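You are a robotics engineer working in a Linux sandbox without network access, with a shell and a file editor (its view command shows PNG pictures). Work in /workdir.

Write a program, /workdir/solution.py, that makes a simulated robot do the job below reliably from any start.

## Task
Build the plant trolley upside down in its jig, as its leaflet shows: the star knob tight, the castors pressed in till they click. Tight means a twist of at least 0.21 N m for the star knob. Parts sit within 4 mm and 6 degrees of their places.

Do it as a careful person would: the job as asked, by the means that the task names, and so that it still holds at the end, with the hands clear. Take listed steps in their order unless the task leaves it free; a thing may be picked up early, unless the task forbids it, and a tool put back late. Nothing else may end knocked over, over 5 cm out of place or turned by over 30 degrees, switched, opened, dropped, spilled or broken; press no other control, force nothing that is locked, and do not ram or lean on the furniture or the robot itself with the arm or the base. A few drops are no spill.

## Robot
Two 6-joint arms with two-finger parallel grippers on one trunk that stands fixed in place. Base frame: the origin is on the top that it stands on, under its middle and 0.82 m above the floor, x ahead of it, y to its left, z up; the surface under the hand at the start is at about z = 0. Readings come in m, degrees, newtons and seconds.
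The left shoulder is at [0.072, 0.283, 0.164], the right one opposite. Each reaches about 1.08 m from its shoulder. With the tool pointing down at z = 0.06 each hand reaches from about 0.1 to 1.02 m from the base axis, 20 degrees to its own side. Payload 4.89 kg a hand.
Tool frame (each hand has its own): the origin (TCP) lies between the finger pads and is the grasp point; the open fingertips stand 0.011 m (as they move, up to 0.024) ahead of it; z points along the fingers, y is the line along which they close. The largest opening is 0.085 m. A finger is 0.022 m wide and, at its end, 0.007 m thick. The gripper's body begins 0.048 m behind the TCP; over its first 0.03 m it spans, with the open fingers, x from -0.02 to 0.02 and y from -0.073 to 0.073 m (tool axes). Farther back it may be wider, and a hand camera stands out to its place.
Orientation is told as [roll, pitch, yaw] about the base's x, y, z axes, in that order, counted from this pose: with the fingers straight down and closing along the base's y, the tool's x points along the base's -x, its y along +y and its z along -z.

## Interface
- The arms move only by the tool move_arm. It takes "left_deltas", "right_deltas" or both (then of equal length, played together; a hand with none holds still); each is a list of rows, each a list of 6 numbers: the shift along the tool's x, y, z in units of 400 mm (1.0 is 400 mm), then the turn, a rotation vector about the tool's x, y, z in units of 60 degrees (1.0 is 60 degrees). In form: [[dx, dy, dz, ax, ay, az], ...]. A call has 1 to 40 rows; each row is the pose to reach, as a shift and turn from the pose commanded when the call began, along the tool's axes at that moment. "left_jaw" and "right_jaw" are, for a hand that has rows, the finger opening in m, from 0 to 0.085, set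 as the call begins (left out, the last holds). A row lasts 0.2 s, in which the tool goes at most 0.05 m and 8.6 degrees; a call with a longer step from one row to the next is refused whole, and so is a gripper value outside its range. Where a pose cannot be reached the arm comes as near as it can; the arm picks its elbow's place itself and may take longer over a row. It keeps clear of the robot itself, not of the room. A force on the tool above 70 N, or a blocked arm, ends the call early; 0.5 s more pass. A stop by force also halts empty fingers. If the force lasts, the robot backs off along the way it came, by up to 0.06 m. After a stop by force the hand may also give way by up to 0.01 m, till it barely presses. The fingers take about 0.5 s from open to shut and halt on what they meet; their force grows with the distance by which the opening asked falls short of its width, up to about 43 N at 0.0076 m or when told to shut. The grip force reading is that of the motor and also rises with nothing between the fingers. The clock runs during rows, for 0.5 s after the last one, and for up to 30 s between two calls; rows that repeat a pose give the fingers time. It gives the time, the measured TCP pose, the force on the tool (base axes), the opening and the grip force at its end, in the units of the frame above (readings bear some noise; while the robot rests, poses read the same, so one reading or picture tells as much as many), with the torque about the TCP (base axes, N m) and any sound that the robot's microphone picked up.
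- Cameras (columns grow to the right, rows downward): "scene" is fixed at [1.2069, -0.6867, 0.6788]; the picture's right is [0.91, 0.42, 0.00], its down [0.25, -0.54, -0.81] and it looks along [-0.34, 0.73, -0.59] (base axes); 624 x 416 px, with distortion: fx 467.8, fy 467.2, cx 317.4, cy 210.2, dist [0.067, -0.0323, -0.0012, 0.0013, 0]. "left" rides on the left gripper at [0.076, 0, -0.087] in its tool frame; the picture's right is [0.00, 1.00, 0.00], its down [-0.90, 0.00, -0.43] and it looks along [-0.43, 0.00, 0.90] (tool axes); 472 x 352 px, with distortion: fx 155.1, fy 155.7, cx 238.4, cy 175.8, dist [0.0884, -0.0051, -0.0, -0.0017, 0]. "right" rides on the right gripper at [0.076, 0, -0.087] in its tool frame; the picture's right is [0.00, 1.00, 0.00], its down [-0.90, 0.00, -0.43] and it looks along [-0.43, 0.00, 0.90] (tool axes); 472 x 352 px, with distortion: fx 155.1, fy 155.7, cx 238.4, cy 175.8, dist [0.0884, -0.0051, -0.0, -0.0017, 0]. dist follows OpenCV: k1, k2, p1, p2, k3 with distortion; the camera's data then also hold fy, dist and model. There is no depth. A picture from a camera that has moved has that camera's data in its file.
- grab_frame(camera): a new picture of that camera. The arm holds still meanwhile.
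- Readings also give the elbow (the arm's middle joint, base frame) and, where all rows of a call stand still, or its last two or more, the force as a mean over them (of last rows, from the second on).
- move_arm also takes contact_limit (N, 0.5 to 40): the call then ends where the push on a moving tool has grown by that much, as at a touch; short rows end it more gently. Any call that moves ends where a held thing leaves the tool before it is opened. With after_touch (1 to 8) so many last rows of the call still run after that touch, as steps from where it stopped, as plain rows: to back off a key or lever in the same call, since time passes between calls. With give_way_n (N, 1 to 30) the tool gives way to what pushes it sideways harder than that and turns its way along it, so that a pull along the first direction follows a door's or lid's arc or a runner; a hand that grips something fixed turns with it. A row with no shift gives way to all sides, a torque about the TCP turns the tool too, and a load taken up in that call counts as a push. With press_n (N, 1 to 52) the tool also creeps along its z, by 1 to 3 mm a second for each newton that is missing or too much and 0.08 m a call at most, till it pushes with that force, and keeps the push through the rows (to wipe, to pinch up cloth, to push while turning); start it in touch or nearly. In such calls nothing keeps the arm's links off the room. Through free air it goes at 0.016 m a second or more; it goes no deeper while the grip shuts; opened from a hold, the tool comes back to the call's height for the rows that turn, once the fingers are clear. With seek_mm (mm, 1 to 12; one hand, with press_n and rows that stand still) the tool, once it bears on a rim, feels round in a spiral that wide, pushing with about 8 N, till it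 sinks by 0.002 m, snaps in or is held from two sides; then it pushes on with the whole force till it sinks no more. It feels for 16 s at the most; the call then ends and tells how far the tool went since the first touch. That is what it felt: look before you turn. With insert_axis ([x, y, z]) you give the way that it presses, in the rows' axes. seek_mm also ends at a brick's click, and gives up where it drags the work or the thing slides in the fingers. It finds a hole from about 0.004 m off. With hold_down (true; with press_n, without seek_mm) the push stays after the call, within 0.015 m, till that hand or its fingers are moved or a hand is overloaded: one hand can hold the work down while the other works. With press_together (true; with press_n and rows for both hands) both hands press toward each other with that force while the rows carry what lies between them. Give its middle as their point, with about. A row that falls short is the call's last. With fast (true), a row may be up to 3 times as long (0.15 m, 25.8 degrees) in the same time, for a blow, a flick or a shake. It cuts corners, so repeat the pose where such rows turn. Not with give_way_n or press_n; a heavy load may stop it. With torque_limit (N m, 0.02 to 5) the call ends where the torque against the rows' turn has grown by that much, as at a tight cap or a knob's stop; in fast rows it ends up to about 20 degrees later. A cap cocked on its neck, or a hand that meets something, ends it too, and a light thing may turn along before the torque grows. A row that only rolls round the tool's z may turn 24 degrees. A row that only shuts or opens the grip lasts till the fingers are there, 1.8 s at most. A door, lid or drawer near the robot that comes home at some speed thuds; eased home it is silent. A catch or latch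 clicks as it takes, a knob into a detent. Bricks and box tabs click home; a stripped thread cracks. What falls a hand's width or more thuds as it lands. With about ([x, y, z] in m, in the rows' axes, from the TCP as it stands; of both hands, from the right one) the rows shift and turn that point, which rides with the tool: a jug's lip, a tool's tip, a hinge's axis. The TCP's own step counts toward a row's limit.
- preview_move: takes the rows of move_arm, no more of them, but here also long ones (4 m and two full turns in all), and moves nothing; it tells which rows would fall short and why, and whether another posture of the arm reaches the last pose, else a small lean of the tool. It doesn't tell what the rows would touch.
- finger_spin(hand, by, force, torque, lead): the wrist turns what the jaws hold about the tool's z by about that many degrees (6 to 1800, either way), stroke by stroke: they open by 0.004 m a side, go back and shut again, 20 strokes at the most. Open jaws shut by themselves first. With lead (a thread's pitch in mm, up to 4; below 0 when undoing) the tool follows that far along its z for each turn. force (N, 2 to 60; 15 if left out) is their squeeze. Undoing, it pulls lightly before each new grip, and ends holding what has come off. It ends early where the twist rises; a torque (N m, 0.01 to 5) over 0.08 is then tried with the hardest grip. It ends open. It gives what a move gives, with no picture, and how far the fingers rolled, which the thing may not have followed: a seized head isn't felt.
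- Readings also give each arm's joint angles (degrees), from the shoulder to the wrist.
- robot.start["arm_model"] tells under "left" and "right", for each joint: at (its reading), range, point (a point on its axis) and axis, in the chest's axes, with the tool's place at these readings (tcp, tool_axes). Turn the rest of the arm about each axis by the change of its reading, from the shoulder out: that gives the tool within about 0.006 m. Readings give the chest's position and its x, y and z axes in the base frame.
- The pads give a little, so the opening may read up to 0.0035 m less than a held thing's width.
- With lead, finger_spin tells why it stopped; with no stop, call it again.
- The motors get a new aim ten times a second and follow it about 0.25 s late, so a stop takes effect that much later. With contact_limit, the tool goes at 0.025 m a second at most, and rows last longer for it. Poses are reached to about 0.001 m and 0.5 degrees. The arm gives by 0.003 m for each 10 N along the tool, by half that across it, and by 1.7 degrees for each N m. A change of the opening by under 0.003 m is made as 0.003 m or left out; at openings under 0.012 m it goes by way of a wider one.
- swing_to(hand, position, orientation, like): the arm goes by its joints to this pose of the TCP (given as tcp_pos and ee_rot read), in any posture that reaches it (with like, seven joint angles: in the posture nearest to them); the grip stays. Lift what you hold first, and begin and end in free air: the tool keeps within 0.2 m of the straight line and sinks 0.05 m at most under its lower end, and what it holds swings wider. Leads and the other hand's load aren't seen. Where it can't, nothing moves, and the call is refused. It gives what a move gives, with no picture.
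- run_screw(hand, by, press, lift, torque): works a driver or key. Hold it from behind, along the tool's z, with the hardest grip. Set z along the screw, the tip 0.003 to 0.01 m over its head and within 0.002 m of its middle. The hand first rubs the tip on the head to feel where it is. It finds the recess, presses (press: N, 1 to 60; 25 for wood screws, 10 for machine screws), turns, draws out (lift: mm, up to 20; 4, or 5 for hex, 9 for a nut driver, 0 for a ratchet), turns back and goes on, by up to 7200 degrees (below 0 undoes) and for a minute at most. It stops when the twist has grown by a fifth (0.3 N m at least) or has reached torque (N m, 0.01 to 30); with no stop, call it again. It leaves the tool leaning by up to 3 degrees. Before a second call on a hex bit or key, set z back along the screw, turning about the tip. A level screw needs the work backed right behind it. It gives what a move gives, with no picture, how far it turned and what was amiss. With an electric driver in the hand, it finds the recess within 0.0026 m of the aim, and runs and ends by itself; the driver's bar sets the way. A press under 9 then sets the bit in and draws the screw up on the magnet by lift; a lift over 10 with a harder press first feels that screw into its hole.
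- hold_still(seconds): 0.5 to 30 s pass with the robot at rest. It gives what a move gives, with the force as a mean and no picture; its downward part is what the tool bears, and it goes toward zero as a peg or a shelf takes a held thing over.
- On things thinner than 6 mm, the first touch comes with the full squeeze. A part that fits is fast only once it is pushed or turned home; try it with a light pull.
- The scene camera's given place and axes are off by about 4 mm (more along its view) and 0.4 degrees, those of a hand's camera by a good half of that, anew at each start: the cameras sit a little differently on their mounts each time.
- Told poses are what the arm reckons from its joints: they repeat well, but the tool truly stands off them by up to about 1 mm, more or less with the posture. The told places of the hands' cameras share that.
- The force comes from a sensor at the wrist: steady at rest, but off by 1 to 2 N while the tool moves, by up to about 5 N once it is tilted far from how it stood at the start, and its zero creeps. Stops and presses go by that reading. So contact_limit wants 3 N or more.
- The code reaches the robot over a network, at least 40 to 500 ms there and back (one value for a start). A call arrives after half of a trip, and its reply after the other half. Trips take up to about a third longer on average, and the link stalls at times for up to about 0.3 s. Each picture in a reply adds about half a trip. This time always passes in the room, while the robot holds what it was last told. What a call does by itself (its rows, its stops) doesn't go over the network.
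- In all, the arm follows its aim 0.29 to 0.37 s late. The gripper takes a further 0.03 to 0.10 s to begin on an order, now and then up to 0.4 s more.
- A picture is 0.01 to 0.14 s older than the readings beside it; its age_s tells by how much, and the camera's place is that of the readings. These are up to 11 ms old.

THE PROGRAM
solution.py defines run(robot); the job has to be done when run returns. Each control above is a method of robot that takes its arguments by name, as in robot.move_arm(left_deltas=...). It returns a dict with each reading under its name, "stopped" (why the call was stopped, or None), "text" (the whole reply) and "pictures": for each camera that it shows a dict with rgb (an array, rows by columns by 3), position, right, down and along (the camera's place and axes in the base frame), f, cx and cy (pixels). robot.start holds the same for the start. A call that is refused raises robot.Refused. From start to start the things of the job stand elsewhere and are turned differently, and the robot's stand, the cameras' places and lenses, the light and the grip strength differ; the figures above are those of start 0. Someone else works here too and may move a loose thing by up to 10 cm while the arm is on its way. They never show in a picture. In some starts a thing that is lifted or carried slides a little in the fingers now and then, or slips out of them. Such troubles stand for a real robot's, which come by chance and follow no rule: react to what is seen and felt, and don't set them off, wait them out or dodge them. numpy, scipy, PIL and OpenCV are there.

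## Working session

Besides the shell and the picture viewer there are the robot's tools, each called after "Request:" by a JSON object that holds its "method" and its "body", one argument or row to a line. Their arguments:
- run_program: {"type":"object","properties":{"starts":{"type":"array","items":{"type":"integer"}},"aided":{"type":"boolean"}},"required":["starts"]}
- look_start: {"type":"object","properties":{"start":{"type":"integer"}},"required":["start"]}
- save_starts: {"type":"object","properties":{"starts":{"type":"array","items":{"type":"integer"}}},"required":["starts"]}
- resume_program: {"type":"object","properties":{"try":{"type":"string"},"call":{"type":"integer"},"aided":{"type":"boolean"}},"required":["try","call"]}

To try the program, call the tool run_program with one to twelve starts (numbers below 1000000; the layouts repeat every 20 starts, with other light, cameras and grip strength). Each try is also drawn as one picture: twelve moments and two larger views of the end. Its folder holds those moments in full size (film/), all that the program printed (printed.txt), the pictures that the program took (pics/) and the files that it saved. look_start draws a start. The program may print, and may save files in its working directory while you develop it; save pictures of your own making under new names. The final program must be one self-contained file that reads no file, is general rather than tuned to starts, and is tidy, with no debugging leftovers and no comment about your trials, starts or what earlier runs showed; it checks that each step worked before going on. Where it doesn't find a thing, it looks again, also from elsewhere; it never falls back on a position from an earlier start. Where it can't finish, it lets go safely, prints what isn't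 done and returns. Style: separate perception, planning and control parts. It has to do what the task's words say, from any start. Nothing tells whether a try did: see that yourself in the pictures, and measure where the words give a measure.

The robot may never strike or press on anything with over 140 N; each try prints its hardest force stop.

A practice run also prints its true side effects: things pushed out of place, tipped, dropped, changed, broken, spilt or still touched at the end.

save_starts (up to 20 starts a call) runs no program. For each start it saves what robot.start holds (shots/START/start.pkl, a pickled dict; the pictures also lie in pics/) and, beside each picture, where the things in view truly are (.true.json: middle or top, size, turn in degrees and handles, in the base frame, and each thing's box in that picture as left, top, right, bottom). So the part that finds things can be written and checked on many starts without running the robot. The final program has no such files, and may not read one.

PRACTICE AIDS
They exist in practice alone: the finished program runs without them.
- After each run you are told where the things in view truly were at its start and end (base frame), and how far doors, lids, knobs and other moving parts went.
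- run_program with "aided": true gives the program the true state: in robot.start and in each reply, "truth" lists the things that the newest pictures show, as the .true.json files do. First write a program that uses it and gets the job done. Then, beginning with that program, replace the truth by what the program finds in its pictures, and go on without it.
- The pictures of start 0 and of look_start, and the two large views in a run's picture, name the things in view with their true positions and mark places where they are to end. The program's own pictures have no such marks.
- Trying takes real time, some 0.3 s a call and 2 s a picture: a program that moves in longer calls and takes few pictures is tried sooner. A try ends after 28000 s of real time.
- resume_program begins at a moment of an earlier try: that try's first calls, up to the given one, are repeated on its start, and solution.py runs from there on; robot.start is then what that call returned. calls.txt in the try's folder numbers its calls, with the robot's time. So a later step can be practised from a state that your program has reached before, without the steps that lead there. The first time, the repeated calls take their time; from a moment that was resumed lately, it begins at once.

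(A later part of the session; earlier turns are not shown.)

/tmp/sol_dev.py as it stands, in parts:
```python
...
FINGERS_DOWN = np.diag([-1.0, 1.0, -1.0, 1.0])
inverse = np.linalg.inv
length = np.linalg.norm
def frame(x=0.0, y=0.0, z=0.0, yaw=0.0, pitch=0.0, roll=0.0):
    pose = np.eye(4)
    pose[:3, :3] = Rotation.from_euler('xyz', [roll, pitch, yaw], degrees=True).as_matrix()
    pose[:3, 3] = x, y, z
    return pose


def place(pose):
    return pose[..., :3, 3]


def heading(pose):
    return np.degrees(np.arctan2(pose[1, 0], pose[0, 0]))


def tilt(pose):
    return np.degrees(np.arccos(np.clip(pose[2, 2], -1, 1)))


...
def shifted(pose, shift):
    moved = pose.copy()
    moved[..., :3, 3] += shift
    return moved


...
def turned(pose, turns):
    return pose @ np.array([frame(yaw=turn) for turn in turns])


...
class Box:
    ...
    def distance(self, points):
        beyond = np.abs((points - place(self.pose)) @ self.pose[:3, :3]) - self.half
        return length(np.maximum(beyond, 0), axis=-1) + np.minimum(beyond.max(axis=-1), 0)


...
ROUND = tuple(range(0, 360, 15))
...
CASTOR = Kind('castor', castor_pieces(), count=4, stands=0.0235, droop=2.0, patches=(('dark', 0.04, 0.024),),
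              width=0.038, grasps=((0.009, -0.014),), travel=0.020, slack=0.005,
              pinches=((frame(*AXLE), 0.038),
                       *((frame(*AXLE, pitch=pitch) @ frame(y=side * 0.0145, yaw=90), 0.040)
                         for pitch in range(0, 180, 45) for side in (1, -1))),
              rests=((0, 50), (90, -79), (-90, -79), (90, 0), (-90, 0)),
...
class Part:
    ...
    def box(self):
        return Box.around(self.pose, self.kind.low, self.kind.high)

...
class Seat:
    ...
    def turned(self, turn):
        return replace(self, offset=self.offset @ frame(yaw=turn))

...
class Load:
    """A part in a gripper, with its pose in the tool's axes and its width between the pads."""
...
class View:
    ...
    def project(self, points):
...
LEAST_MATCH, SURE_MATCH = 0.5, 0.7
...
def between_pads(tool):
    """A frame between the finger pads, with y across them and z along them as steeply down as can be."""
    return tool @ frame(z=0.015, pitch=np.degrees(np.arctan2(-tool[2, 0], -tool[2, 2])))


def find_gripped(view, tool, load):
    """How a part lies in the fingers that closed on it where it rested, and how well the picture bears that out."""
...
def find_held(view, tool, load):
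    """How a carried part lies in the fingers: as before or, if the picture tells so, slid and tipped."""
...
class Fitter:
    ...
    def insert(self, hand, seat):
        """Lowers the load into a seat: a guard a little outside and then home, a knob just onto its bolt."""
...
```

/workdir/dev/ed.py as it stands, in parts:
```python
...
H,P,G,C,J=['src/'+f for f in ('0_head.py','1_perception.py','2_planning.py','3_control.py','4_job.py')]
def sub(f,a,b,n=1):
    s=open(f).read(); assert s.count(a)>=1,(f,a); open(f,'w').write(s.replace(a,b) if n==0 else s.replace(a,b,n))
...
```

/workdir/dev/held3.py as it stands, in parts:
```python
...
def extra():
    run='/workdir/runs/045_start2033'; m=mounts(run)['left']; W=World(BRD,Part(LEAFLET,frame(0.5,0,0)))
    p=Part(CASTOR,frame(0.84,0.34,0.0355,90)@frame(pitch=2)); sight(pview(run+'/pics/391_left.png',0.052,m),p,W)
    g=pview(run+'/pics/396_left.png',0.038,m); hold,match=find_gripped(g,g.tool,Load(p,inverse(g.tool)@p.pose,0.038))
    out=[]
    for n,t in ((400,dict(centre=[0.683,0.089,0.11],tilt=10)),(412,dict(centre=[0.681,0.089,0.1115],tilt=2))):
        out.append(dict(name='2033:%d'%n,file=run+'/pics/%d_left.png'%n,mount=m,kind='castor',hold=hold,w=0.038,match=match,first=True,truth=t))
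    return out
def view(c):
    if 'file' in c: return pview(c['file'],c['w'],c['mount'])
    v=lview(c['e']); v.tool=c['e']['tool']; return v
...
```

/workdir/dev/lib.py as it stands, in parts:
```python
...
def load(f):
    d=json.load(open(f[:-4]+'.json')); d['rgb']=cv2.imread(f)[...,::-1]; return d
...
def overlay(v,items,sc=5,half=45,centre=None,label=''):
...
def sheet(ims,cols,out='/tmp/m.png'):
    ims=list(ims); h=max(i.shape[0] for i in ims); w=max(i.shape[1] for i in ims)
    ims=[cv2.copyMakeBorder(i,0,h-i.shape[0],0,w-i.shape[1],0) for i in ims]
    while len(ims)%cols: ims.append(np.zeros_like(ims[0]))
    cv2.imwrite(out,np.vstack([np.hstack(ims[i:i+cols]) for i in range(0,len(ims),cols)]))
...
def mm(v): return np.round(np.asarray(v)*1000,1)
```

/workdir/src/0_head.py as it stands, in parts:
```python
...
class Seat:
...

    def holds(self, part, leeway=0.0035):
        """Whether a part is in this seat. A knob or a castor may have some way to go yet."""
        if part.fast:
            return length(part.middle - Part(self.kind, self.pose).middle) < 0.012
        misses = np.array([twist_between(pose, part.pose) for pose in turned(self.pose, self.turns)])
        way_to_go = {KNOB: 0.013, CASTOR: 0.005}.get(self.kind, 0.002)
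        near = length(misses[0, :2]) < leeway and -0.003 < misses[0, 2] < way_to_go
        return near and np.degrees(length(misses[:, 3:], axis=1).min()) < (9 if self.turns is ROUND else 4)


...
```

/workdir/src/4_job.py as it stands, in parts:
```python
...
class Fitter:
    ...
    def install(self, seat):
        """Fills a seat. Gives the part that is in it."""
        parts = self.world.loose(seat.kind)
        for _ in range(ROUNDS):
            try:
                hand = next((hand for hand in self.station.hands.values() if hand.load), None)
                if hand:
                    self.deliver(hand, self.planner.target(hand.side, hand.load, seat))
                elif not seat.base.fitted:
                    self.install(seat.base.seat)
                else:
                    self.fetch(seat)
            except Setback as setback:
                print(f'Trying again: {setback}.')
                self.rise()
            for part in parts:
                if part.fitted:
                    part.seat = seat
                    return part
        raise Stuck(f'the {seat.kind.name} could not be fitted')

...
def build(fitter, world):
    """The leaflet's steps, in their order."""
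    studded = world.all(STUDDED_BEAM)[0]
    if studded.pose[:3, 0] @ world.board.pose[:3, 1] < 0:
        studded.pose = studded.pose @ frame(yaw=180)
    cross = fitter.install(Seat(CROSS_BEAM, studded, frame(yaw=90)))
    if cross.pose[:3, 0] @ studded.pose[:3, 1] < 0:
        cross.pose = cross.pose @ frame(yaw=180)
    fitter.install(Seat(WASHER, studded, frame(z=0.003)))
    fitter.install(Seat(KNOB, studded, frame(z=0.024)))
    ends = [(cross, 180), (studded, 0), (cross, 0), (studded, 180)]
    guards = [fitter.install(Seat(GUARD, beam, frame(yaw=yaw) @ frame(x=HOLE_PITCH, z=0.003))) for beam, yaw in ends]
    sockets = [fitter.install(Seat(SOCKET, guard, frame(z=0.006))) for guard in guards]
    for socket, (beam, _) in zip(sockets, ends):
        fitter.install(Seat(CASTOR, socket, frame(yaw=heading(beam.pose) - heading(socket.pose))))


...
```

```bash
cd /workdir; cat dev/held2.py; echo ------; cat dev/held3.py; echo -----; cat dev/plain.py; ls /tmp/held_cases.pkl; ls runs | tail -30; cat dev/ed.py; cat dev/lib.py | head -80
```

```text
"""Collects (view, tool, load, truth) cases of carried parts, for find_held."""
from plain import *
import re
cases=[]
for f in sorted(glob.glob('/workdir/runs/*/log.pkl')):
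    r,st=re.search(r'(\d+)_start(\d+)',f).groups(); r=int(r)
    try: L=runlog(r,st)
    except Exception as x: print('skip',f,x); continue
    A=None; n=0
    for e in L:
        try:
            if not e.get('load'): A=None; continue
            P=lparts(e); p=P[e['load'][0]]; hold=e['load'][1].copy(); w=e['load'][2] if len(e['load'])>2 else p.kind.width
            if e['tag']=='grip':
                A=find_gripped(lview(e),e['tool'],Load(p,hold,w)); first=True; continue
            if A is None or e['tag']!='put': continue
            if first: hold=A[0]
            ts=[t for t in e['truth'] if t['name']==NAMES[p.kind.name]]; c=carried(e['tool']@hold,[p.kind.middle])[0]
            t=min(ts,key=lambda t:length(np.array(t['centre'])-c),default=None)
            cases.append(dict(name='%d/%s:%d'%(r,st,e['n']),e={k:e[k] for k in('pic','tool','opening','final','side','board')},kind=p.kind.name,hold=hold,w=w,match=A[1],first=first,truth=t)); first=False; n+=1
        except Exception as x: print('err',f,x); break
print(len(cases),sum(c['truth'] is not None for c in cases))
pickle.dump(cases,open('/tmp/held_cases.pkl','wb'))
------
from plain import *
import time, multiprocessing as mp
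cases=pickle.load(open('/tmp/held_cases.pkl','rb'))
def extra():
    run='/workdir/runs/045_start2033'; m=mounts(run)['left']; W=World(BRD,Part(LEAFLET,frame(0.5,0,0)))
    p=Part(CASTOR,frame(0.84,0.34,0.0355,90)@frame(pitch=2)); sight(pview(run+'/pics/391_left.png',0.052,m),p,W)
    g=pview(run+'/pics/396_left.png',0.038,m); hold,match=find_gripped(g,g.tool,Load(p,inverse(g.tool)@p.pose,0.038))
    out=[]
    for n,t in ((400,dict(centre=[0.683,0.089,0.11],tilt=10)),(412,dict(centre=[0.681,0.089,0.1115],tilt=2))):
        out.append(dict(name='2033:%d'%n,file=run+'/pics/%d_left.png'%n,mount=m,kind='castor',hold=hold,w=0.038,match=match,first=True,truth=t))
    return out
def view(c):
    if 'file' in c: return pview(c['file'],c['w'],c['mount'])
    v=lview(c['e']); v.tool=c['e']['tool']; return v
def one(c):
    v=view(c); k=KINDS[c['kind']]; n=[0]; old=S.fit; F=[]
    def f2(*a,**kw): r=old(*a,**kw); F.append(r[1]); return r
    S.fit=f2; t0=time.time()
    r=S.find_held(v,v.tool,Load(Part(k,np.eye(4)),c['hold'],c['w'],c['match'],0 if c['first'] else 1)); S.fit=old
    h=r[0] if isinstance(r,tuple) else r
    tc=np.array(c['truth']['centre']); mid=lambda h: Part(k,v.tool@h).middle
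    return dict(name=c['name'],kind=c['kind'],was=tc-mid(c['hold']),err=tc-mid(h),ttilt=c['truth']['tilt'],tilt=tilt(v.tool@h),tilt0=tilt(v.tool@c['hold']),n=len(F),nom=F[0 if c['match'] else 3],A=c['match'],best=max(F),t=time.time()-t0,h=h,
                final=old([v],k.edges(v.tool@h),v.tool@h,(1e-4,)*3+(0.1,)*3,reaches=(1.5,))[1])
if __name__=='__main__':
    cases+=extra(); cases=[c for c in cases if length(np.array(c['truth']['centre'])-place(c['e']['tool'] if 'e' in c else frame(0.69,0.09,0.15)))<0.1]
    with mp.Pool(2) as P: R=P.map(one,cases,8)
    pickle.dump((cases,R),open('/tmp/held_res_%s.pkl'%sys.argv[1],'wb')); bad=0
    for r in R:
        wrong=length(r['err'])>0.0045 or abs(r['ttilt']-r['tilt'])>5; bad+=wrong
        if wrong or length(r['was'])>0.005 or abs(r['ttilt']-r['tilt0'])>5:
            print('%-12s %-10s %s was %s err %s tilt %d true, %.0f est  A %.2f nom %.2f best %.2f final %.2f n %d'%(r['name'],r['kind'],'BAD' if wrong else '   ',mm(r['was']),mm(r['err']),r['ttilt'],r['tilt'],r['A'],r['nom'],r['best'],r['final'],r['n']))
    print(len(R),'bad',bad,'searched',sum(r['n']>5 for r in R),'longest %.1f'%max(r['t'] for r in R))
-----
"""Offline helpers for runs without the logger."""
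from lib import *
def pview(f, w=0.085, mount=np.zeros(6)):
    d=load(f); cam=View.of_scene(d).told; tool=cam@inverse(CAMERA_IN_TOOL)
    v=View.of_hand(d,tool,w,mount,'left' if 'left' in f else 'right'); v.tool=tool; v.balance(BRD); return v
def mounts(run):
    f='/tmp/mounts_%s.pkl'%os.path.basename(run)
    if not os.path.exists(f):
        F=[x for x in sorted(glob.glob(run+'/pics/*.png')) if '/000_' not in x][:14]; V=[pview(x) for x in F]
        marks=find_marks(V[:8],World(BRD,Part(LEAFLET,frame(0.5,0,0))))
        pickle.dump({s:calibrate([v for v in V if v.side==s],marks)[0] for s in SIDES},open(f,'wb'))
    return pickle.load(open(f,'rb'))
/tmp/held_cases.pkl
039_start2013
039_start2014
039_start2015
039_start2031
040_start2015
041_start2015
042_start2016
042_start2017
042_start2018
042_start2019
042_start2020
042_start2021
042_start2022
042_start2023
043_start2017
044_start2017
045_start2024
045_start2025
045_start2026
045_start2027
045_start2028
045_start2029
045_start2030
045_start2032
045_start2033
045_start2034
045_start2035
045_start2051
046_start2033
047_start2033
import os; os.chdir('/workdir')
H,P,G,C,J=['src/'+f for f in ('0_head.py','1_perception.py','2_planning.py','3_control.py','4_job.py')]
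def sub(f,a,b,n=1):
    s=open(f).read(); assert s.count(a)>=1,(f,a); open(f,'w').write(s.replace(a,b) if n==0 else s.replace(a,b,n))
def between(f,a,b,new):
    s=open(f).read(); i=s.index(a); j=s.index(b,i) if b else len(s); open(f,'w').write(s[:i]+new+s[j:])
import glob, json, os, pickle, sys, cv2, numpy as np
src=''.join(open(f).read() for f in sorted(glob.glob('/workdir/src/[0-9]_*.py')))
open('/tmp/sol_dev.py','w').write(src); sys.path.insert(0,'/tmp')
from sol_dev import *
import sol_dev as S
np.set_printoptions(precision=4,suppress=True,linewidth=170)
def load(f):
    d=json.load(open(f[:-4]+'.json')); d['rgb']=cv2.imread(f)[...,::-1]; return d
CAMT=CAMERA_IN_TOOL
BRD=Part(BOARD,frame(0.855,0.09,0.012))
def hview(f,w=0.085,mount=np.zeros(6)):
    v=View(load(f),mount); v.tool=v.told@inverse(CAMT); v.screens=[(v.tool,gripper_pieces(w))]; v.balance(BRD); return v
def overlay(v,items,sc=5,half=45,centre=None,label=''):
    if centre is None:
        k,p=items[0]; centre=v.project(carried(p,[(k.low+k.high)/2]))[0]
    x0,y0=np.round(centre-half).astype(int)
    M=np.array([[sc,0,(0.5-x0)*sc-0.5],[0,sc,(0.5-y0)*sc-0.5]],float)
    im=cv2.warpAffine(np.clip(v.rgb,0,255).astype(np.uint8)[...,::-1].copy(),M,(2*half*sc,2*half*sc),flags=cv2.INTER_CUBIC)
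    for k,p in items:
        o=outline_of(v,k,p)
        if not len(o.points): continue
        px=v.project(carried(p,o.points)); g,t=nearest_edges(v,px,o,1.5)
        for q,gg,tt in zip(px,g,t):
            cv2.circle(im,tuple(int(a) for a in np.round(M@[q[0],q[1],1])),1,(0,255,255) if tt>0.5 and abs(gg)<0.9 else (0,0,255),-1)
    cv2.putText(im,label,(3,14),0,0.45,(255,0,255),1)
    return im
def sheet(ims,cols,out='/tmp/m.png'):
    ims=list(ims); h=max(i.shape[0] for i in ims); w=max(i.shape[1] for i in ims)
    ims=[cv2.copyMakeBorder(i,0,h-i.shape[0],0,w-i.shape[1],0) for i in ims]
    while len(ims)%cols: ims.append(np.zeros_like(ims[0]))
    cv2.imwrite(out,np.vstack([np.hstack(ims[i:i+cols]) for i in range(0,len(ims),cols)]))
KINDS={k.name:k for k in LOOSE_KINDS+(STUDDED_BEAM,)}
NAMES = {'studded beam':'studded beam','cross beam': 'cross beam', 'washer': 'wide washer', 'star knob': 'star knob', 'end guard': 'end guard', 'socket': 'castor socket', 'castor': 'twin castor'}
def runlog(r,st='*'):
    d=glob.glob('/workdir/runs/%03d_start%s'%(r,st))[0]; L=pickle.load(open(d+'/log.pkl','rb'))
    for e in L: e['run']=r
    last={e['side']:e['mount'] for e in L}
    if r<=17:
        f='/tmp/mount_%d_%s.pkl'%(r,st)
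        if not os.path.exists(f):
            for e in L: e['final']=np.zeros(6)
            E=[e for e in L if e['n']<45 and e['tag'] not in('pick','put','grip')][:14]; V=[lview(e) for e in E]
            marks=find_marks(V[:8],World(Part(BOARD,E[0]['board']),Part(LEAFLET,E[0]['leaflet'])))
            m={s:calibrate([v for v in V if v.side==s],marks) for s in SIDES}; print(r,st,[(mm(x[0][:3]),np.degrees(x[0][3:]).round(2),x[1:]) for x in m.values()])
            pickle.dump({s:m[s][0] for s in SIDES},open(f,'wb'))
        last=pickle.load(open(f,'rb'))
    for e in L: e['final']=last[e['side']]
    return L
def lview(e,final=True):
    d=dict(e['pic']); d['rgb']=cv2.imdecode(d['rgb'],1)
    v=View.of_hand(d,e['tool'],e['opening'],e['final'] if final else e['mount'],e['side']); v.balance(Part(BOARD,e['board'])); return v
def lparts(e): return [Part(KINDS[n],p.copy(),f) for n,p,f in e['parts']]
def mm(v): return np.round(np.asarray(v)*1000,1)
```

```bash
cd /workdir/dev; cat > h33.py <<'E'
from plain import *
import held3
for c in held3.extra():
    v=held3.view(c); k=CASTOR; F=[]; old=S.fit
    def f2(*a,**kw): r=old(*a,**kw); F.append(r); return r
    S.fit=f2; h=S.find_held(v,v.tool,Load(Part(k,np.eye(4)),c['hold'],c['w'],c['match'],0)); S.fit=old
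    print(c['name'],'A',c['match'],'nom',F[0][1],'tool',place(v.tool),tilt(v.tool@FINGERS_DOWN))
    piv=between_pads(v.tool); m0=Part(k,v.tool@c['hold']).middle
    top=sorted(F[1:],key=lambda r:-r[1])[:5]
    ims=[overlay(v,[(k,F[0][0])],sc=4,half=55,label='nom %.2f'%F[0][1],centre=v.project(m0))]
    for p,m in top:
        mid=Part(k,p).middle
        pv=shifted(piv,mid-place(piv))
        p2,m2=old([v],k,p,(0.002,0.0005,0.002,0.2,8,0.3),pv,(3.0,3.0,2.0,2.0))
        p3,m3=old([v],k.whole,p,(0.002,0.0005,0.002,0.2,8,0.3),pv,(3.0,3.0,2.0,2.0))
        print('  %.2f'%m,mm((mid-m0)@piv[:3,:3]),'tilt %.0f'%tilt(p),'-> %.2f'%m2,mm((Part(k,p2).middle-m0)@piv[:3,:3]),'%.0f'%tilt(p2),'whole %.2f'%m3,mm((Part(k,p3).middle-m0)@piv[:3,:3]),'%.0f'%tilt(p3))
        if len(ims)<3: ims.append(overlay(v,[(k,p2)],sc=4,half=55,label='%.2f'%m2,centre=v.project(m0)))
    print('  truth',mm((np.array(c['truth']['centre'])-m0)@piv[:3,:3]))
    sheet(ims,3,'/tmp/m%s.png'%c['name'][-3:])
E
OMP_NUM_THREADS=1 python3 h33.py; python3 -c "
import cv2,numpy as np
cv2.imwrite('/tmp/m.png',np.vstack([cv2.imread('/tmp/m400.png'),cv2.imread('/tmp/m412.png')]))"
```

```text
2033:400 A 0.7935605522716146 nom 0.44125824369065353 tool [0.69   0.0908 0.1501] 0.3823442554303048
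  0.68 [6.5 0.1 9.9] tilt 46 -> 0.73 [ 5.3  0.1 11. ] 45 whole 0.62 [ 5.  -0.  11.2] 49
  0.68 [6.6 0.1 9.5] tilt 45 -> 0.72 [ 5.4  0.1 10.9] 45 whole 0.62 [ 5.1 -0.  11. ] 50
  0.64 [ 3.9  0.1 12.7] tilt 28 -> 0.70 [ 3.1 -0.1 13.4] 39 whole 0.67 [ 0.5 -0.1 15.3] 31
  0.61 [-1.6  0.  19.6] tilt 14 -> 0.60 [-2.2 -0.  20.5] 14 whole 0.69 [-2.9 -0.  21.6] 14
  0.61 [ 4.3  0.1 11.9] tilt 31 -> 0.71 [ 3.8 -0.  12.6] 41 whole 0.63 [ 2.9 -0.1 13.5] 40
  truth [-2.1  1.6 18. ]
2033:412 A 0.7935605522716146 nom 0.4629992359431869 tool [0.6891 0.0912 0.151 ] 0.024009828181015474
  0.56 [-0.5  0.   6.1] tilt 4 -> 0.55 [-0.4  0.   6.1] 3 whole 0.52 [-0.6 -0.   6.4] 3
  0.56 [-0.1 -0.   5.7] tilt 0 -> 0.55 [-0.6 -0.   6.5] 0 whole 0.50 [-0.8 -0.   6.5] 0
  0.54 [ 0.4 -0.   5.9] tilt 4 -> 0.53 [-0.7 -0.   6.6] 1 whole 0.50 [-0.8 -0.   6.6] 1
  0.54 [0.7 0.  3.3] tilt 5 -> 0.51 [0.8 0.1 3.1] 4 whole 0.46 [0.2 0.1 4.2] 3
  0.53 [0.1 0.1 2.3] tilt 0 -> 0.52 [0.8 0.1 2.8] 2 whole 0.47 [0.6 0.1 3.3] 3
  truth [-3.2  2.3 17.3]
```

View /tmp/m.png

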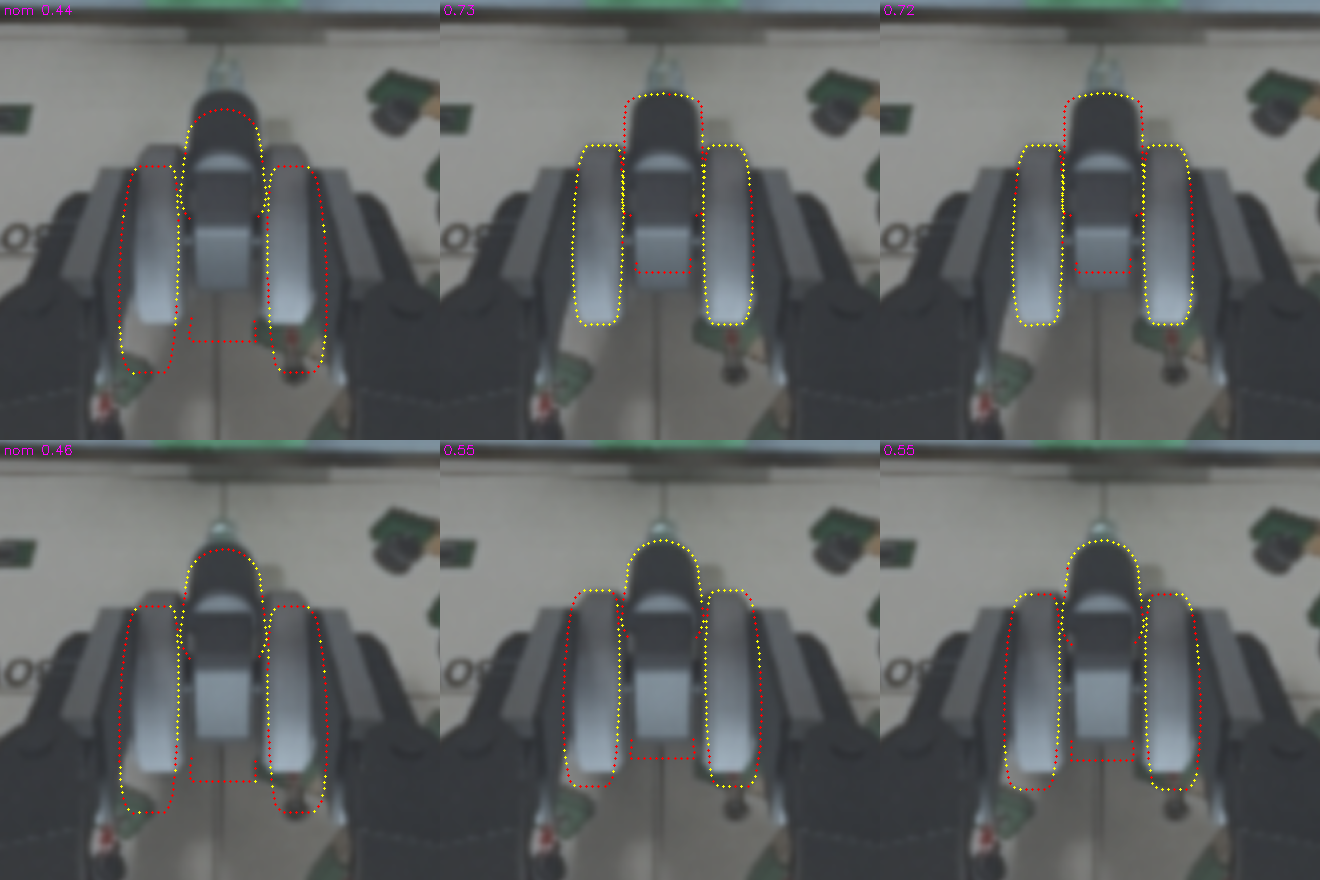

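```bash
cd /workdir; cp -r src /tmp/src_v3; cat > /tmp/e1.py <<'E'
import sys; sys.path.insert(0,'/workdir/dev')
from ed import *
# stable headings of fitted parts
sub(H,'''    def holds(self, part, leeway=0.0035):''','''    def squared(self, pose):
        """The pose of a part in this seat, told with the one of its like turns that is nearest to the seat's."""
        if self.kind.turns is ROUND:
            return frame(*place(pose), heading(self.pose))
        return max(turned(pose, self.kind.turns), key=lambda like: like[:3, 0] @ self.pose[:3, 0])

    def holds(self, part, leeway=0.0035):''')
sub(J,"                    part.seat = seat\n","                    part.seat, part.pose = seat, seat.squared(part.pose)\n")
sub(J,'''    if cross.pose[:3, 0] @ studded.pose[:3, 1] < 0:
        cross.pose = cross.pose @ frame(yaw=180)
''','')
E
python3 /tmp/e1.py
cd dev; cat > var.py <<'E'
from plain import *
import held3, multiprocessing as mp
def make(xs=0.0, whole=False, blind=False, refine=0):
    def find_held(view, tool, load):
        fit=S.fit
        hold = load.hold if load.match else find_gripped(view, tool, load)[0]
        kind, pivot, taken = load.part.kind, between_pads(tool), tool @ hold
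        edges = kind.edges(taken)
        pose, match = fit([view], edges, taken, (0.00005, 0.001, 0.00005, 0.1, 0.1, 0.1), pivot, (3.0, 2.0, 1.5))
        taken = pose if match > LEAST_MATCH else taken
        found = [(max(match, 0.35) + 0.17, taken)]
        if match < max(load.match, 0.7) - 0.12:
            slides = np.arange(-0.004 * bool(load.doubts), 0.027, 0.003)
            if whole and kind is CASTOR: edges=kind.whole
            for slide, tip in itertools.product(slides, (0, -6, 6, -14, 14, -25, 25, -38, 38)):
                slid, sway = pivot @ frame(z=slide), 400 * max(slide - 0.005, 0)
                guess = slid @ frame(pitch=tip) @ inverse(pivot) @ taken
                if Part(kind, guess).box.distance(place(tool @ frame(z=0.02))) < 0.004:
                    spread = (0.0004+xs*max(slide-0.005,0), 0.0005, 0.002, 0.2, 1 + abs(tip) / 4 + sway, 0.3)
                    pose, match = fit([view], edges, guess, spread, slid)
                    tipped = tilt(inverse(taken) @ pose) - 1.5 * sway
                    found.append((match - np.interp(tipped, (0, 8, 40), (0, 0.1, 0.18)), pose))
        pose = max(found, key=lambda item: item[0])[1]
        if length(place(pose) - place(taken)) > 0.01:
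            pivot = shifted(pivot, Part(kind, pose).middle - place(pivot))
            pose = fit([view], edges, pose, (0.002, 0.0005, 0.002, 0.2, 8, 0.3), pivot, (3.0, 3.0, 2.0, 2.0))[0]
        return inverse(tool) @ pose
    return find_held
cases=held3.cases+held3.extra(); cases=[c for c in cases if length(np.array(c['truth']['centre'])-place(c['e']['tool'] if 'e' in c else frame(0.69,0.09,0.15)))<0.1]
if __name__=='__main__':
    import glob
    print(glob.glob('/tmp/held_res_*'))
    with mp.Pool(2) as P: R=P.map(held3.one,cases,8)
    pickle.dump([i for i,r in enumerate(R) if r['n']>5],open('/tmp/searched.pkl','wb'))
    for r in R:
        if r['n']>5 and r['kind']=='castor':
            wrong=length(r['err'])>0.0045 or abs(r['ttilt']-r['tilt'])>5
            print('%-12s %s was %s err %s tilt %d true, %.0f est  A %.2f nom %.2f best %.2f final %.2f n %d'%(r['name'],'BAD' if wrong else '   ',mm(r['was']),mm(r['err']),r['ttilt'],r['tilt'],r['A'],r['nom'],r['best'],r['final'],r['n']))
E
time OMP_NUM_THREADS=1 python3 var.py
```

```text
['/tmp/held_res_base.pkl']
17/106:334       was [-1.2 -0.  -1.3] err [-0.7  0.2  1.9] tilt 1 true, 0 est  A 0.81 nom 0.58 best 0.80 final 0.79 n 82
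17/106:413       was [ 0.4 -0.2 -5.2] err [ 0.4 -0.3  2.1] tilt 2 true, 2 est  A 0.88 nom 0.50 best 0.84 final 0.83 n 82
18/107:311       was [ 0.6 -2.1 -2.3] err [ 0.7 -2.2  0.6] tilt 2 true, 0 est  A 0.85 nom 0.66 best 0.90 final 0.90 n 82
18/107:336       was [  1.8   0.3 -19. ] err [ 2.   0.5 -0.2] tilt 7 true, 4 est  A 0.81 nom 0.40 best 0.94 final 0.93 n 83
18/107:361   BAD was [-1.8 -2.3 -1.7] err [-1.6 -1.9  2.4] tilt 6 true, 1 est  A 0.81 nom 0.64 best 0.91 final 0.89 n 55
18/109:333       was [  1.9   0.6 -18.2] err [0.1 0.5 2.8] tilt 10 true, 8 est  A 0.85 nom 0.44 best 0.91 final 0.91 n 83
19/111:661       was [-0.6 -0.2 -4.4] err [-0.7 -0.4 -0.8] tilt 3 true, 1 est  A 0.71 nom 0.46 best 0.73 final 0.73 n 100
19/112:605       was [-0.1 -0.5  0.1] err [-0.8 -0.1  0.2] tilt 52 true, 52 est  A 0.56 nom 0.56 best 0.63 final 0.57 n 80
19/113:601       was [-1.3 -0.3 -1.1] err [-1.3 -0.3 -1.1] tilt 3 true, 0 est  A 0.71 nom 0.53 best 0.63 final 0.51 n 80
21/121:286       was [ 0.2 -0.6 -4.3] err [ 1.2 -0.4  2.3] tilt 5 true, 5 est  A 0.77 nom 0.58 best 0.86 final 0.84 n 82
21/123:340       was [  1.8  -0.3 -22.9] err [ 0.7 -0.3  1.1] tilt 2 true, 1 est  A 0.82 nom 0.35 best 0.87 final 0.89 n 83
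21/123:415       was [ -0.2  -2.7 -19.4] err [-0.  -2.   1.5] tilt 11 true, 10 est  A 0.85 nom 0.38 best 0.85 final 0.86 n 83
21/125:352       was [ 0.6 -1.2  0.2] err [ 0.6 -1.1  0.2] tilt 0 true, 0 est  A 0.77 nom 0.60 best 0.63 final 0.60 n 82
22/127:636   BAD was [-0.3 -1.3 -0.8] err [ 0.1 -1.3 -0.8] tilt 64 true, 52 est  A 0.51 nom 0.51 best 0.61 final 0.48 n 82
22/132:604       was [-0.  -1.5 -2.4] err [ 0.2 -1.4  0.9] tilt 1 true, 0 est  A 0.79 nom 0.61 best 0.82 final 0.82 n 82
23/133:403       was [ 0.1 -2.8 -3.4] err [ 0.2 -2.8  0.1] tilt 2 true, 0 est  A 0.76 nom 0.51 best 0.88 final 0.86 n 82
23/133:428       was [ 1.9 -0.8 -5.2] err [ 1.6 -0.6  0.6] tilt 2 true, 0 est  A 0.79 nom 0.47 best 0.75 final 0.75 n 82
23/136:389       was [ 0.5 -1.  -3.8] err [ 0.6 -0.7  2.1] tilt 1 true, 0 est  A 0.88 nom 0.60 best 0.93 final 0.88 n 100
23/137:380       was [ 0.7  0.6 -1.6] err [ 0.9  0.5 -1.6] tilt 4 true, 0 est  A 0.66 nom 0.52 best 0.73 final 0.52 n 82
27/139:317       was [ 0.1 -2.1 -3.6] err [-0.  -2.   1.4] tilt 0 true, 0 est  A 0.78 nom 0.54 best 0.78 final 0.77 n 82
27/140:545       was [ 0.4 -1.2 -4.4] err [ 0.5 -1.1  0.8] tilt 1 true, 0 est  A 0.80 nom 0.56 best 0.86 final 0.87 n 82
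27/141:394       was [-2.1 -2.3 -2.3] err [0.8 0.7 0.8] tilt 81 true, 82 est  A 0.73 nom 0.56 best 0.85 final 0.90 n 37
27/141:517       was [ 0.4 -0.4  1.1] err [ 0.4 -0.4  1.1] tilt 57 true, 52 est  A 0.62 nom 0.47 best 0.63 final 0.46 n 82
27/141:538   BAD was [-0.3 -1.  -0.7] err [-0.3 -1.  -0.7] tilt 46 true, 52 est  A 0.53 nom 0.46 best 0.68 final 0.45 n 82
27/144:360       was [ -0.4  -0.8 -12.1] err [-0.3 -0.8  2.3] tilt 8 true, 8 est  A 0.79 nom 0.46 best 0.78 final 0.80 n 83
27/145:379       was [ -0.5   0.  -15.6] err [1.2 0.1 0.7] tilt 2 true, 1 est  A 0.83 nom 0.51 best 0.88 final 0.88 n 83
27/145:407       was [-0.7 -1.9 -2.2] err [-0.6 -1.8  0.6] tilt 1 true, 0 est  A 0.79 nom 0.55 best 0.82 final 0.80 n 82
28/148:339       was [-1.1  0.2 -1.6] err [-1.5  0.1 -1.6] tilt 4 true, 0 est  A 0.72 nom 0.53 best 0.60 final 0.54 n 80
28/150:371       was [-0.1 -0.3 -0.6] err [-0.5 -0.5 -0.6] tilt 91 true, 90 est  A 0.54 nom 0.55 best 0.65 final 0.55 n 82
28/150:414       was [ 1.4 -0.3 -0.8] err [ 0.  -1.9 -0.9] tilt 91 true, 90 est  A 0.00 nom 0.53 best 0.68 final 0.53 n 83
28/150:466       was [ 0.1 -0.8 -0.9] err [-0.2 -1.1 -0.9] tilt 87 true, 90 est  A 0.51 nom 0.57 best 0.62 final 0.56 n 80
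28/151:342       was [-1.3  2.3  1.9] err [ 1.1 -0.2  1.2] tilt 98 true, 98 est  A 0.76 nom 0.51 best 0.94 final 0.94 n 37
28/151:365       was [-0.1  1.1 -0.7] err [-0.1  1.1 -0.7] tilt 3 true, 0 est  A 0.79 nom 0.53 best 0.67 final 0.55 n 80
28/151:465       was [ 0.8  0.4 -1.4] err [ 0.9  0.4 -1.4] tilt 1 true, 0 est  A 0.81 nom 0.59 best 0.64 final 0.59 n 80
2033:400     BAD was [ -2.1  -1.8 -17.9] err [ -2.1  -1.8 -17.9] tilt 10 true, 0 est  A 0.79 nom 0.44 best 0.68 final 0.45 n 82
2033:412     BAD was [ -3.1  -2.3 -17.3] err [ -3.1  -2.3 -17.3] tilt 2 true, 0 est  A 0.79 nom 0.46 best 0.56 final 0.47 n 82
real	2m10.034s
user	4m2.726s
sys	0m2.502s
```

```bash
cd /workdir/dev; cat > var2.py <<'E'
from var import *
idx=pickle.load(open('/tmp/searched.pkl','rb')); C=[cases[i] for i in idx if cases[i]['kind']=='castor']
def job(a):
    kw,c=a; S.find_held=make(**kw); return held3.one(c)
if __name__=='__main__':
  for kw in (dict(xs=0.15),dict(whole=True),dict(xs=0.15,whole=True)):
    with mp.Pool(2) as P: R=P.map(job,[(kw,c) for c in C])
    print(kw,'mean err %.2f tilt %.2f'%(np.mean([min(length(r['err']),0.01) for r in R])*1000,np.mean([min(abs(r['ttilt']-r['tilt']),10) for r in R])))
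    for r in R:
        wrong=length(r['err'])>0.0045 or abs(r['ttilt']-r['tilt'])>5
        if wrong or length(r['was'])>0.01: print('  %-12s %s was %s err %s tilt %d true, %.0f est  A %.2f nom %.2f best %.2f final %.2f n %d'%(r['name'],'BAD' if wrong else '   ',mm(r['was']),mm(r['err']),r['ttilt'],r['tilt'],r['A'],r['nom'],r['best'],r['final'],r['n']))
E
time OMP_NUM_THREADS=1 python3 var2.py
```

```text
{'xs': 0.15} mean err 1.99 tilt 1.97
  18/107:336       was [  1.8   0.3 -19. ] err [2.  0.6 0.2] tilt 7 true, 5 est  A 0.81 nom 0.40 best 0.96 final 0.96 n 83
  18/107:361   BAD was [-1.8 -2.3 -1.7] err [-1.6 -1.9  2.4] tilt 6 true, 1 est  A 0.81 nom 0.64 best 0.91 final 0.88 n 55
  18/109:333       was [  1.9   0.6 -18.2] err [0.2 0.5 2.9] tilt 10 true, 8 est  A 0.85 nom 0.44 best 0.91 final 0.91 n 83
  21/123:340       was [  1.8  -0.3 -22.9] err [ 0.5 -0.4  0.4] tilt 2 true, 0 est  A 0.82 nom 0.35 best 0.90 final 0.89 n 83
  21/123:415       was [ -0.2  -2.7 -19.4] err [-0.  -2.1  1.8] tilt 11 true, 11 est  A 0.85 nom 0.38 best 0.90 final 0.87 n 83
  22/127:636   BAD was [-0.3 -1.3 -0.8] err [ 0.1 -1.3 -0.8] tilt 64 true, 52 est  A 0.51 nom 0.51 best 0.62 final 0.48 n 82
  27/141:538   BAD was [-0.3 -1.  -0.7] err [-0.3 -1.  -0.7] tilt 46 true, 52 est  A 0.53 nom 0.46 best 0.68 final 0.45 n 82
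  27/144:360       was [ -0.4  -0.8 -12.1] err [-0.3 -0.9  2.6] tilt 8 true, 8 est  A 0.79 nom 0.46 best 0.81 final 0.81 n 83
  27/145:379       was [ -0.5   0.  -15.6] err [1.3 0.1 1. ] tilt 2 true, 0 est  A 0.83 nom 0.51 best 0.88 final 0.88 n 83
  2033:400         was [ -2.1  -1.8 -17.9] err [ 0.6 -1.5 -1.3] tilt 10 true, 7 est  A 0.79 nom 0.44 best 0.79 final 0.79 n 83
  2033:412         was [ -3.1  -2.3 -17.3] err [ 1.9 -2.1 -2.1] tilt 2 true, 1 est  A 0.79 nom 0.46 best 0.75 final 0.74 n 83
{'whole': True} mean err 2.39 tilt 2.15
  18/107:336       was [  1.8   0.3 -19. ] err [2.4 0.7 1.3] tilt 7 true, 4 est  A 0.81 nom 0.40 best 0.92 final 0.93 n 83
  18/107:361   BAD was [-1.8 -2.3 -1.7] err [-1.9 -2.2  2.9] tilt 6 true, 0 est  A 0.81 nom 0.64 best 0.83 final 0.89 n 55
  18/109:333       was [  1.9   0.6 -18.2] err [0.  0.5 3. ] tilt 10 true, 9 est  A 0.85 nom 0.44 best 0.86 final 0.90 n 83
  21/123:340       was [  1.8  -0.3 -22.9] err [ 0.7 -0.4  1.3] tilt 2 true, 1 est  A 0.82 nom 0.35 best 0.87 final 0.88 n 83
  21/123:415       was [ -0.2  -2.7 -19.4] err [-0.  -2.1  1.9] tilt 11 true, 11 est  A 0.85 nom 0.38 best 0.86 final 0.87 n 83
  22/127:636   BAD was [-0.3 -1.3 -0.8] err [ 0.1 -1.3 -0.8] tilt 64 true, 52 est  A 0.51 nom 0.51 best 0.61 final 0.48 n 82
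  27/141:538   BAD was [-0.3 -1.  -0.7] err [-0.3 -1.  -0.7] tilt 46 true, 52 est  A 0.53 nom 0.46 best 0.68 final 0.45 n 82
  27/144:360       was [ -0.4  -0.8 -12.1] err [-0.3 -0.8  2.5] tilt 8 true, 8 est  A 0.79 nom 0.46 best 0.81 final 0.80 n 83
  27/145:379       was [ -0.5   0.  -15.6] err [1.3 0.1 0.8] tilt 2 true, 0 est  A 0.83 nom 0.51 best 0.83 final 0.88 n 83
  2033:400     BAD was [ -2.1  -1.8 -17.9] err [-1.3 -1.6  6.9] tilt 10 true, 0 est  A 0.79 nom 0.44 best 0.63 final 0.55 n 83
  2033:412     BAD was [ -3.1  -2.3 -17.3] err [ -3.1  -2.3 -17.3] tilt 2 true, 0 est  A 0.79 nom 0.46 best 0.53 final 0.47 n 82
{'xs': 0.15, 'whole': True} mean err 2.03 tilt 1.95
  18/107:336       was [  1.8   0.3 -19. ] err [2.4 0.7 1.4] tilt 7 true, 5 est  A 0.81 nom 0.40 best 0.91 final 0.93 n 83
  18/107:361   BAD was [-1.8 -2.3 -1.7] err [-2.  -2.1 -1.7] tilt 6 true, 0 est  A 0.81 nom 0.64 best 0.83 final 0.66 n 55
  18/109:333       was [  1.9   0.6 -18.2] err [0.  0.5 3. ] tilt 10 true, 9 est  A 0.85 nom 0.44 best 0.86 final 0.91 n 83
  21/123:340       was [  1.8  -0.3 -22.9] err [ 0.7 -0.3  1.4] tilt 2 true, 1 est  A 0.82 nom 0.35 best 0.85 final 0.88 n 83
  21/123:415       was [ -0.2  -2.7 -19.4] err [-0.  -2.2  2.1] tilt 11 true, 11 est  A 0.85 nom 0.38 best 0.86 final 0.88 n 83
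  22/127:636   BAD was [-0.3 -1.3 -0.8] err [ 0.1 -1.3 -0.8] tilt 64 true, 52 est  A 0.51 nom 0.51 best 0.62 final 0.48 n 82
  27/141:538   BAD was [-0.3 -1.  -0.7] err [-0.3 -1.  -0.7] tilt 46 true, 52 est  A 0.53 nom 0.46 best 0.68 final 0.45 n 82
  27/144:360       was [ -0.4  -0.8 -12.1] err [-0.3 -0.9  2.7] tilt 8 true, 9 est  A 0.79 nom 0.46 best 0.82 final 0.80 n 83
  27/145:379       was [ -0.5   0.  -15.6] err [1.3 0.1 1. ] tilt 2 true, 0 est  A 0.83 nom 0.51 best 0.84 final 0.88 n 83
  2033:400         was [ -2.1  -1.8 -17.9] err [ 1.1 -1.7 -0.7] tilt 10 true, 8 est  A 0.79 nom 0.44 best 0.75 final 0.76 n 83
  2033:412         was [ -3.1  -2.3 -17.3] err [ 2.8 -2.3 -1.1] tilt 2 true, 1 est  A 0.79 nom 0.46 best 0.70 final 0.74 n 83
real	2m47.910s
user	4m52.558s
sys	0m0.730s
```

```bash
cd /workdir/dev; cat > var3.py <<'E'
from var import *
idx=pickle.load(open('/tmp/searched.pkl','rb')); C=[cases[i] for i in idx]
def job(a):
    kw,c=a; S.find_held=make(**kw); return held3.one(c)
if __name__=='__main__':
  RR=[]
  for kw in (dict(xs=0.0),dict(xs=0.15),dict(xs=0.3)):
    with mp.Pool(2) as P: R=P.map(job,[(kw,c) for c in C],2)
    RR.append(R)
    print(kw,len(R),'mean err %.2f tilt %.2f'%(np.mean([min(length(r['err']),0.01) for r in R])*1000,np.mean([min(abs(r['ttilt']-r['tilt']),10) for r in R])),'bad',sum(length(r['err'])>0.0045 or abs(r['ttilt']-r['tilt'])>5 for r in R))
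  for rs in zip(*RR):
      r=rs[0]
      if any(length(q['err'])>0.0045 or abs(q['ttilt']-q['tilt'])>5 for q in rs) or length(r['was'])>0.008:
          print('%-12s %-10s was %s tilt %d |'%(r['name'],r['kind'],mm(r['was']),r['ttilt']),' | '.join('%s %.0f %.2f'%(mm(q['err']),q['tilt'],q['final']) for q in rs))
E
time OMP_NUM_THREADS=1 python3 var3.py
```

```text
{'xs': 0.0} 252 mean err 1.27 tilt 0.80 bad 10
{'xs': 0.15} 252 mean err 1.22 tilt 0.78 bad 8
{'xs': 0.3} 252 mean err 1.22 tilt 0.77 bad 8
17/105:331   socket     was [ 1.9 -3.4  0.5] tilt 6 | [ 1.8 -3.6  3.5] 0 0.95 | [ 1.8 -3.6  3.5] 0 0.95 | [ 1.8 -3.6  3.5] 0 0.95
18/107:336   castor     was [  1.8   0.3 -19. ] tilt 7 | [ 2.   0.5 -0.2] 4 0.93 | [2.  0.6 0.2] 5 0.96 | [2.1 0.6 0.3] 5 0.95
18/107:361   castor     was [-1.8 -2.3 -1.7] tilt 6 | [-1.6 -1.9  2.4] 1 0.89 | [-1.6 -1.9  2.4] 1 0.88 | [-1.6 -1.9  2.4] 1 0.89
18/109:333   castor     was [  1.9   0.6 -18.2] tilt 10 | [0.1 0.5 2.8] 8 0.91 | [0.2 0.5 2.9] 8 0.91 | [0.2 0.5 2.9] 8 0.90
19/112:228   star knob  was [-0.3  2.1  0.2] tilt 6 | [-0.3  2.1  0.2] 0 0.15 | [-0.3  2.1  0.2] 0 0.15 | [-0.3  2.1  0.2] 0 0.15
19/112:470   socket     was [10.1  1.1 56.2] tilt 84 | [10.1  1.1 56.2] 0 0.23 | [10.1  1.1 56.2] 0 0.23 | [10.1  1.1 56.2] 0 0.23
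21/123:340   castor     was [  1.8  -0.3 -22.9] tilt 2 | [ 0.7 -0.3  1.1] 1 0.89 | [ 0.5 -0.4  0.4] 0 0.89 | [ 0.5 -0.4  0.3] 0 0.88
21/123:415   castor     was [ -0.2  -2.7 -19.4] tilt 11 | [-0.  -2.   1.5] 10 0.86 | [-0.  -2.1  1.8] 11 0.87 | [-0.  -2.1  1.8] 11 0.87
22/127:636   castor     was [-0.3 -1.3 -0.8] tilt 64 | [ 0.1 -1.3 -0.8] 52 0.48 | [ 0.1 -1.3 -0.8] 52 0.48 | [ 0.1 -1.3 -0.8] 52 0.48
22/131:156   star knob  was [-0.4 -1.8 -1. ] tilt 9 | [-0.4 -1.8 -1. ] 0 0.44 | [-0.4 -1.8 -1. ] 0 0.44 | [-0.4 -1.8 -1. ] 0 0.44
27/140:210   star knob  was [0.2 0.1 0.1] tilt 8 | [0.2 0.1 0.1] 0 0.19 | [0.2 0.1 0.1] 0 0.19 | [0.2 0.1 0.1] 0 0.19
27/141:538   castor     was [-0.3 -1.  -0.7] tilt 46 | [-0.3 -1.  -0.7] 52 0.45 | [-0.3 -1.  -0.7] 52 0.45 | [-0.3 -1.  -0.7] 52 0.45
27/144:360   castor     was [ -0.4  -0.8 -12.1] tilt 8 | [-0.3 -0.8  2.3] 8 0.80 | [-0.3 -0.9  2.6] 8 0.81 | [-0.3 -0.9  2.7] 9 0.80
27/145:379   castor     was [ -0.5   0.  -15.6] tilt 2 | [1.2 0.1 0.7] 1 0.88 | [1.3 0.1 1. ] 0 0.88 | [1.3 0.1 1. ] 0 0.88
2033:400     castor     was [ -2.1  -1.8 -17.9] tilt 10 | [ -2.1  -1.8 -17.9] 0 0.45 | [ 0.6 -1.5 -1.3] 7 0.79 | [ 0.4 -1.4 -1.4] 6 0.79
2033:412     castor     was [ -3.1  -2.3 -17.3] tilt 2 | [ -3.1  -2.3 -17.3] 0 0.47 | [ 1.9 -2.1 -2.1] 1 0.74 | [ 2.5 -2.2 -1.1] 1 0.73
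real	5m34.127s
user	10m19.060s
sys	0m2.505s
```

```bash
cd /workdir; for f in runs/0[2-4]*/printed.txt; do s=$(grep -h "Trying again\|Giving up" $f | sed 's/Trying again: the //' | uniq -c | tr -s ' ' | tr '\n' ';'); [ -n "$s" ] && echo "$(dirname $f | cut -c6-): $s"; done | cut -c1-330
```

```text
020_start117:  1 socket slipped out.; 1 Giving up: the socket is out of reach.;
020_start118:  1 end guard has left its seat.;
020_start119:  1 fingers missed the end guard.; 1 end guard has left its seat.;
020_start120:  1 cross beam is not where it was.; 3 end guard has left its seat.;
021_start121:  1 castor slid in the fingers.;
021_start123:  2 end guard slipped out.; 2 castor slid in the fingers.;
021_start124:  1 fingers missed the washer.;
021_start125:  1 end guard did not go in.; 1 end guard slid in the fingers.;
021_start126:  1 fingers missed the end guard.;
022_start127:  1 cross beam slipped out.; 1 washer slipped out.; 1 star knob slipped out.; 1 end guard slipped out.; 1 socket slipped out.; 1 socket does not seem to sit right.; 1 castor slipped out.; 8 castor is not where it was.; 1 Giving up: the castor could not be fitted.;
022_start128:  1 washer slipped out.; 1 socket slipped out.;
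022_start129:  1 cross beam slipped out.; 1 washer slipped out.; 1 socket slipped out.;
022_start130:  1 cross beam slipped out.; 1 fingers missed the washer.; 1 washer slipped out.; 6 fingers missed the washer.; 1 star knob slipped out.; 1 fingers missed the end guard.; 1 end guard slipped out.; 4 socket slipped out.; 1 castor slipped out.;
022_start131:  1 cross beam slipped out.; 1 washer slipped out.; 1 star knob is not where it was.; 2 end guard slipped out.; 3 socket slipped out.;
022_start132:  1 cross beam slipped out.; 1 cross beam is not where it was.; 2 washer slipped out.; 2 end guard slipped out.; 1 socket slipped out.; 1 fingers missed the socket.;
023_start133:  1 fingers missed the end guard.; 2 end guard has left its seat.;
023_start134:  1 socket does not seem to sit right.; 1 socket did not go in.; 1 socket slid in the fingers.;
023_start135:  1 fingers missed the end guard.; 1 socket does not seem to sit right.;
023_start136:  1 end guard has left its seat.; 1 socket does not seem to sit right.; 1 castor did not go in.;
023_start137:  1 end guard slipped out.; 1 castor slipped out.;
023_start138:  1 cross beam slipped out.; 1 cross beam is not where it was.; 1 fingers missed the socket.; 1 Giving up: the socket is out of reach.;
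027_start140:  1 fingers missed the cross beam.; 1 star knob slipped out.; 1 fingers missed the star knob.; 1 star knob slipped out.; 1 end guard has left its seat.;
027_start141:  1 end guard slipped out.; 1 castor slipped out.; 1 fingers missed the castor.; 1 castor slid in the fingers.; 1 castor slipped out.; 1 castor is not where it was.; 1 castor slipped out.;
027_start143:  1 fingers missed the cross beam.; 1 cross beam slipped out.; 2 cross beam is not where it was.; 1 end guard has left its seat.;
027_start144:  1 castor slid in the fingers.;
027_start145:  1 star knob does not seem to sit right.; 1 end guard slipped out.; 1 socket slipped out.; 1 castor slid in the fingers.;
027_start146:  1 end guard has left its seat.;
028_start147:  2 castor slipped out.; 1 Giving up: the castor was not found.;
028_start148:  2 castor slipped out.; 1 Giving up: the castor was not found.;
028_start149:  1 star knob slipped out.; 1 castor slipped out.; 1 Giving up: the castor was not found.;
028_start150:  1 fingers missed the star knob.; 1 castor slipped out.; 2 castor is not where it was.; 1 castor slipped out.;
028_start151:  1 end guard does not seem to sit right.; 1 castor slipped out.; 1 castor slid in the fingers.; 3 castor slipped out.;
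028_start152:  1 end guard is not where it was.; 2 castor slipped out.; 1 fingers missed the castor.;
029_start2000:  1 end guard did not go in.; 1 end guard slid in the fingers.; 1 end guard has left its seat.; 1 socket slipped out.; 1 end guard has left its seat.;
029_start2003:  1 end guard has left its seat.;
029_start2004:  1 castor slipped out.;
029_start2005:  1 fingers missed the end guard.;
030_start2006:  1 fingers missed the end guard.; 1 end guard has left its seat.;
030_start2007:  1 fingers missed the star knob.;
030_start2008:  1 star knob slipped out.; 1 end guard has left its seat.; 1 socket slipped out.; 1 castor slid in the fingers.;
030_start2009:  1 end guard slipped out.; 1 end guard did not go in.; 1 end guard has left its seat.;
030_start2010:  1 end guard has left its seat.;
030_start2011:  1 fingers missed the washer.; 1 end guard slipped out.; 1 left hand fell short.; 1 castor does not seem to sit right.; 1 Giving up: the castor was not found.;
030_start2012:  1 cross beam slipped out.;
039_start2013:  1 end guard slipped out.; 1 castor slid in the fingers.;
039_start2014:  1 socket slipped out.;
039_start2015:  1 right hand was stopped on its way.; 1 left hand was stopped on its way.; 1 end guard slipped out.; 1 castor slid in the fingers.;
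039_start2031:  1 fingers missed the washer.;
042_start2017:  1 end guard has left its seat.; 1 castor slid in the fingers.;
042_start2018:  1 end guard has left its seat.;
042_start2019:  1 end guard slipped out.; 1 castor slipped out.; 2 castor is not where it was.;
042_start2021:  1 fingers missed the end guard.;
042_start2022:  1 end guard slid in the fingers.;
045_start2025:  1 end guard has left its seat.;
045_start2027:  1 castor slid in the fingers.;
045_start2030:  1 cross beam slipped out.;
045_start2033:  1 socket slipped out.; 1 castor did not go in.; 23 left hand fell short.; 1 Giving up: the castor could not be fitted.;
045_start2034:  1 washer slipped out.; 1 end guard slid in the fingers.; 1 socket has left its seat.;
045_start2051:  1 cross beam slipped out.; 2 socket slipped out.; 1 castor did not go in.;
```

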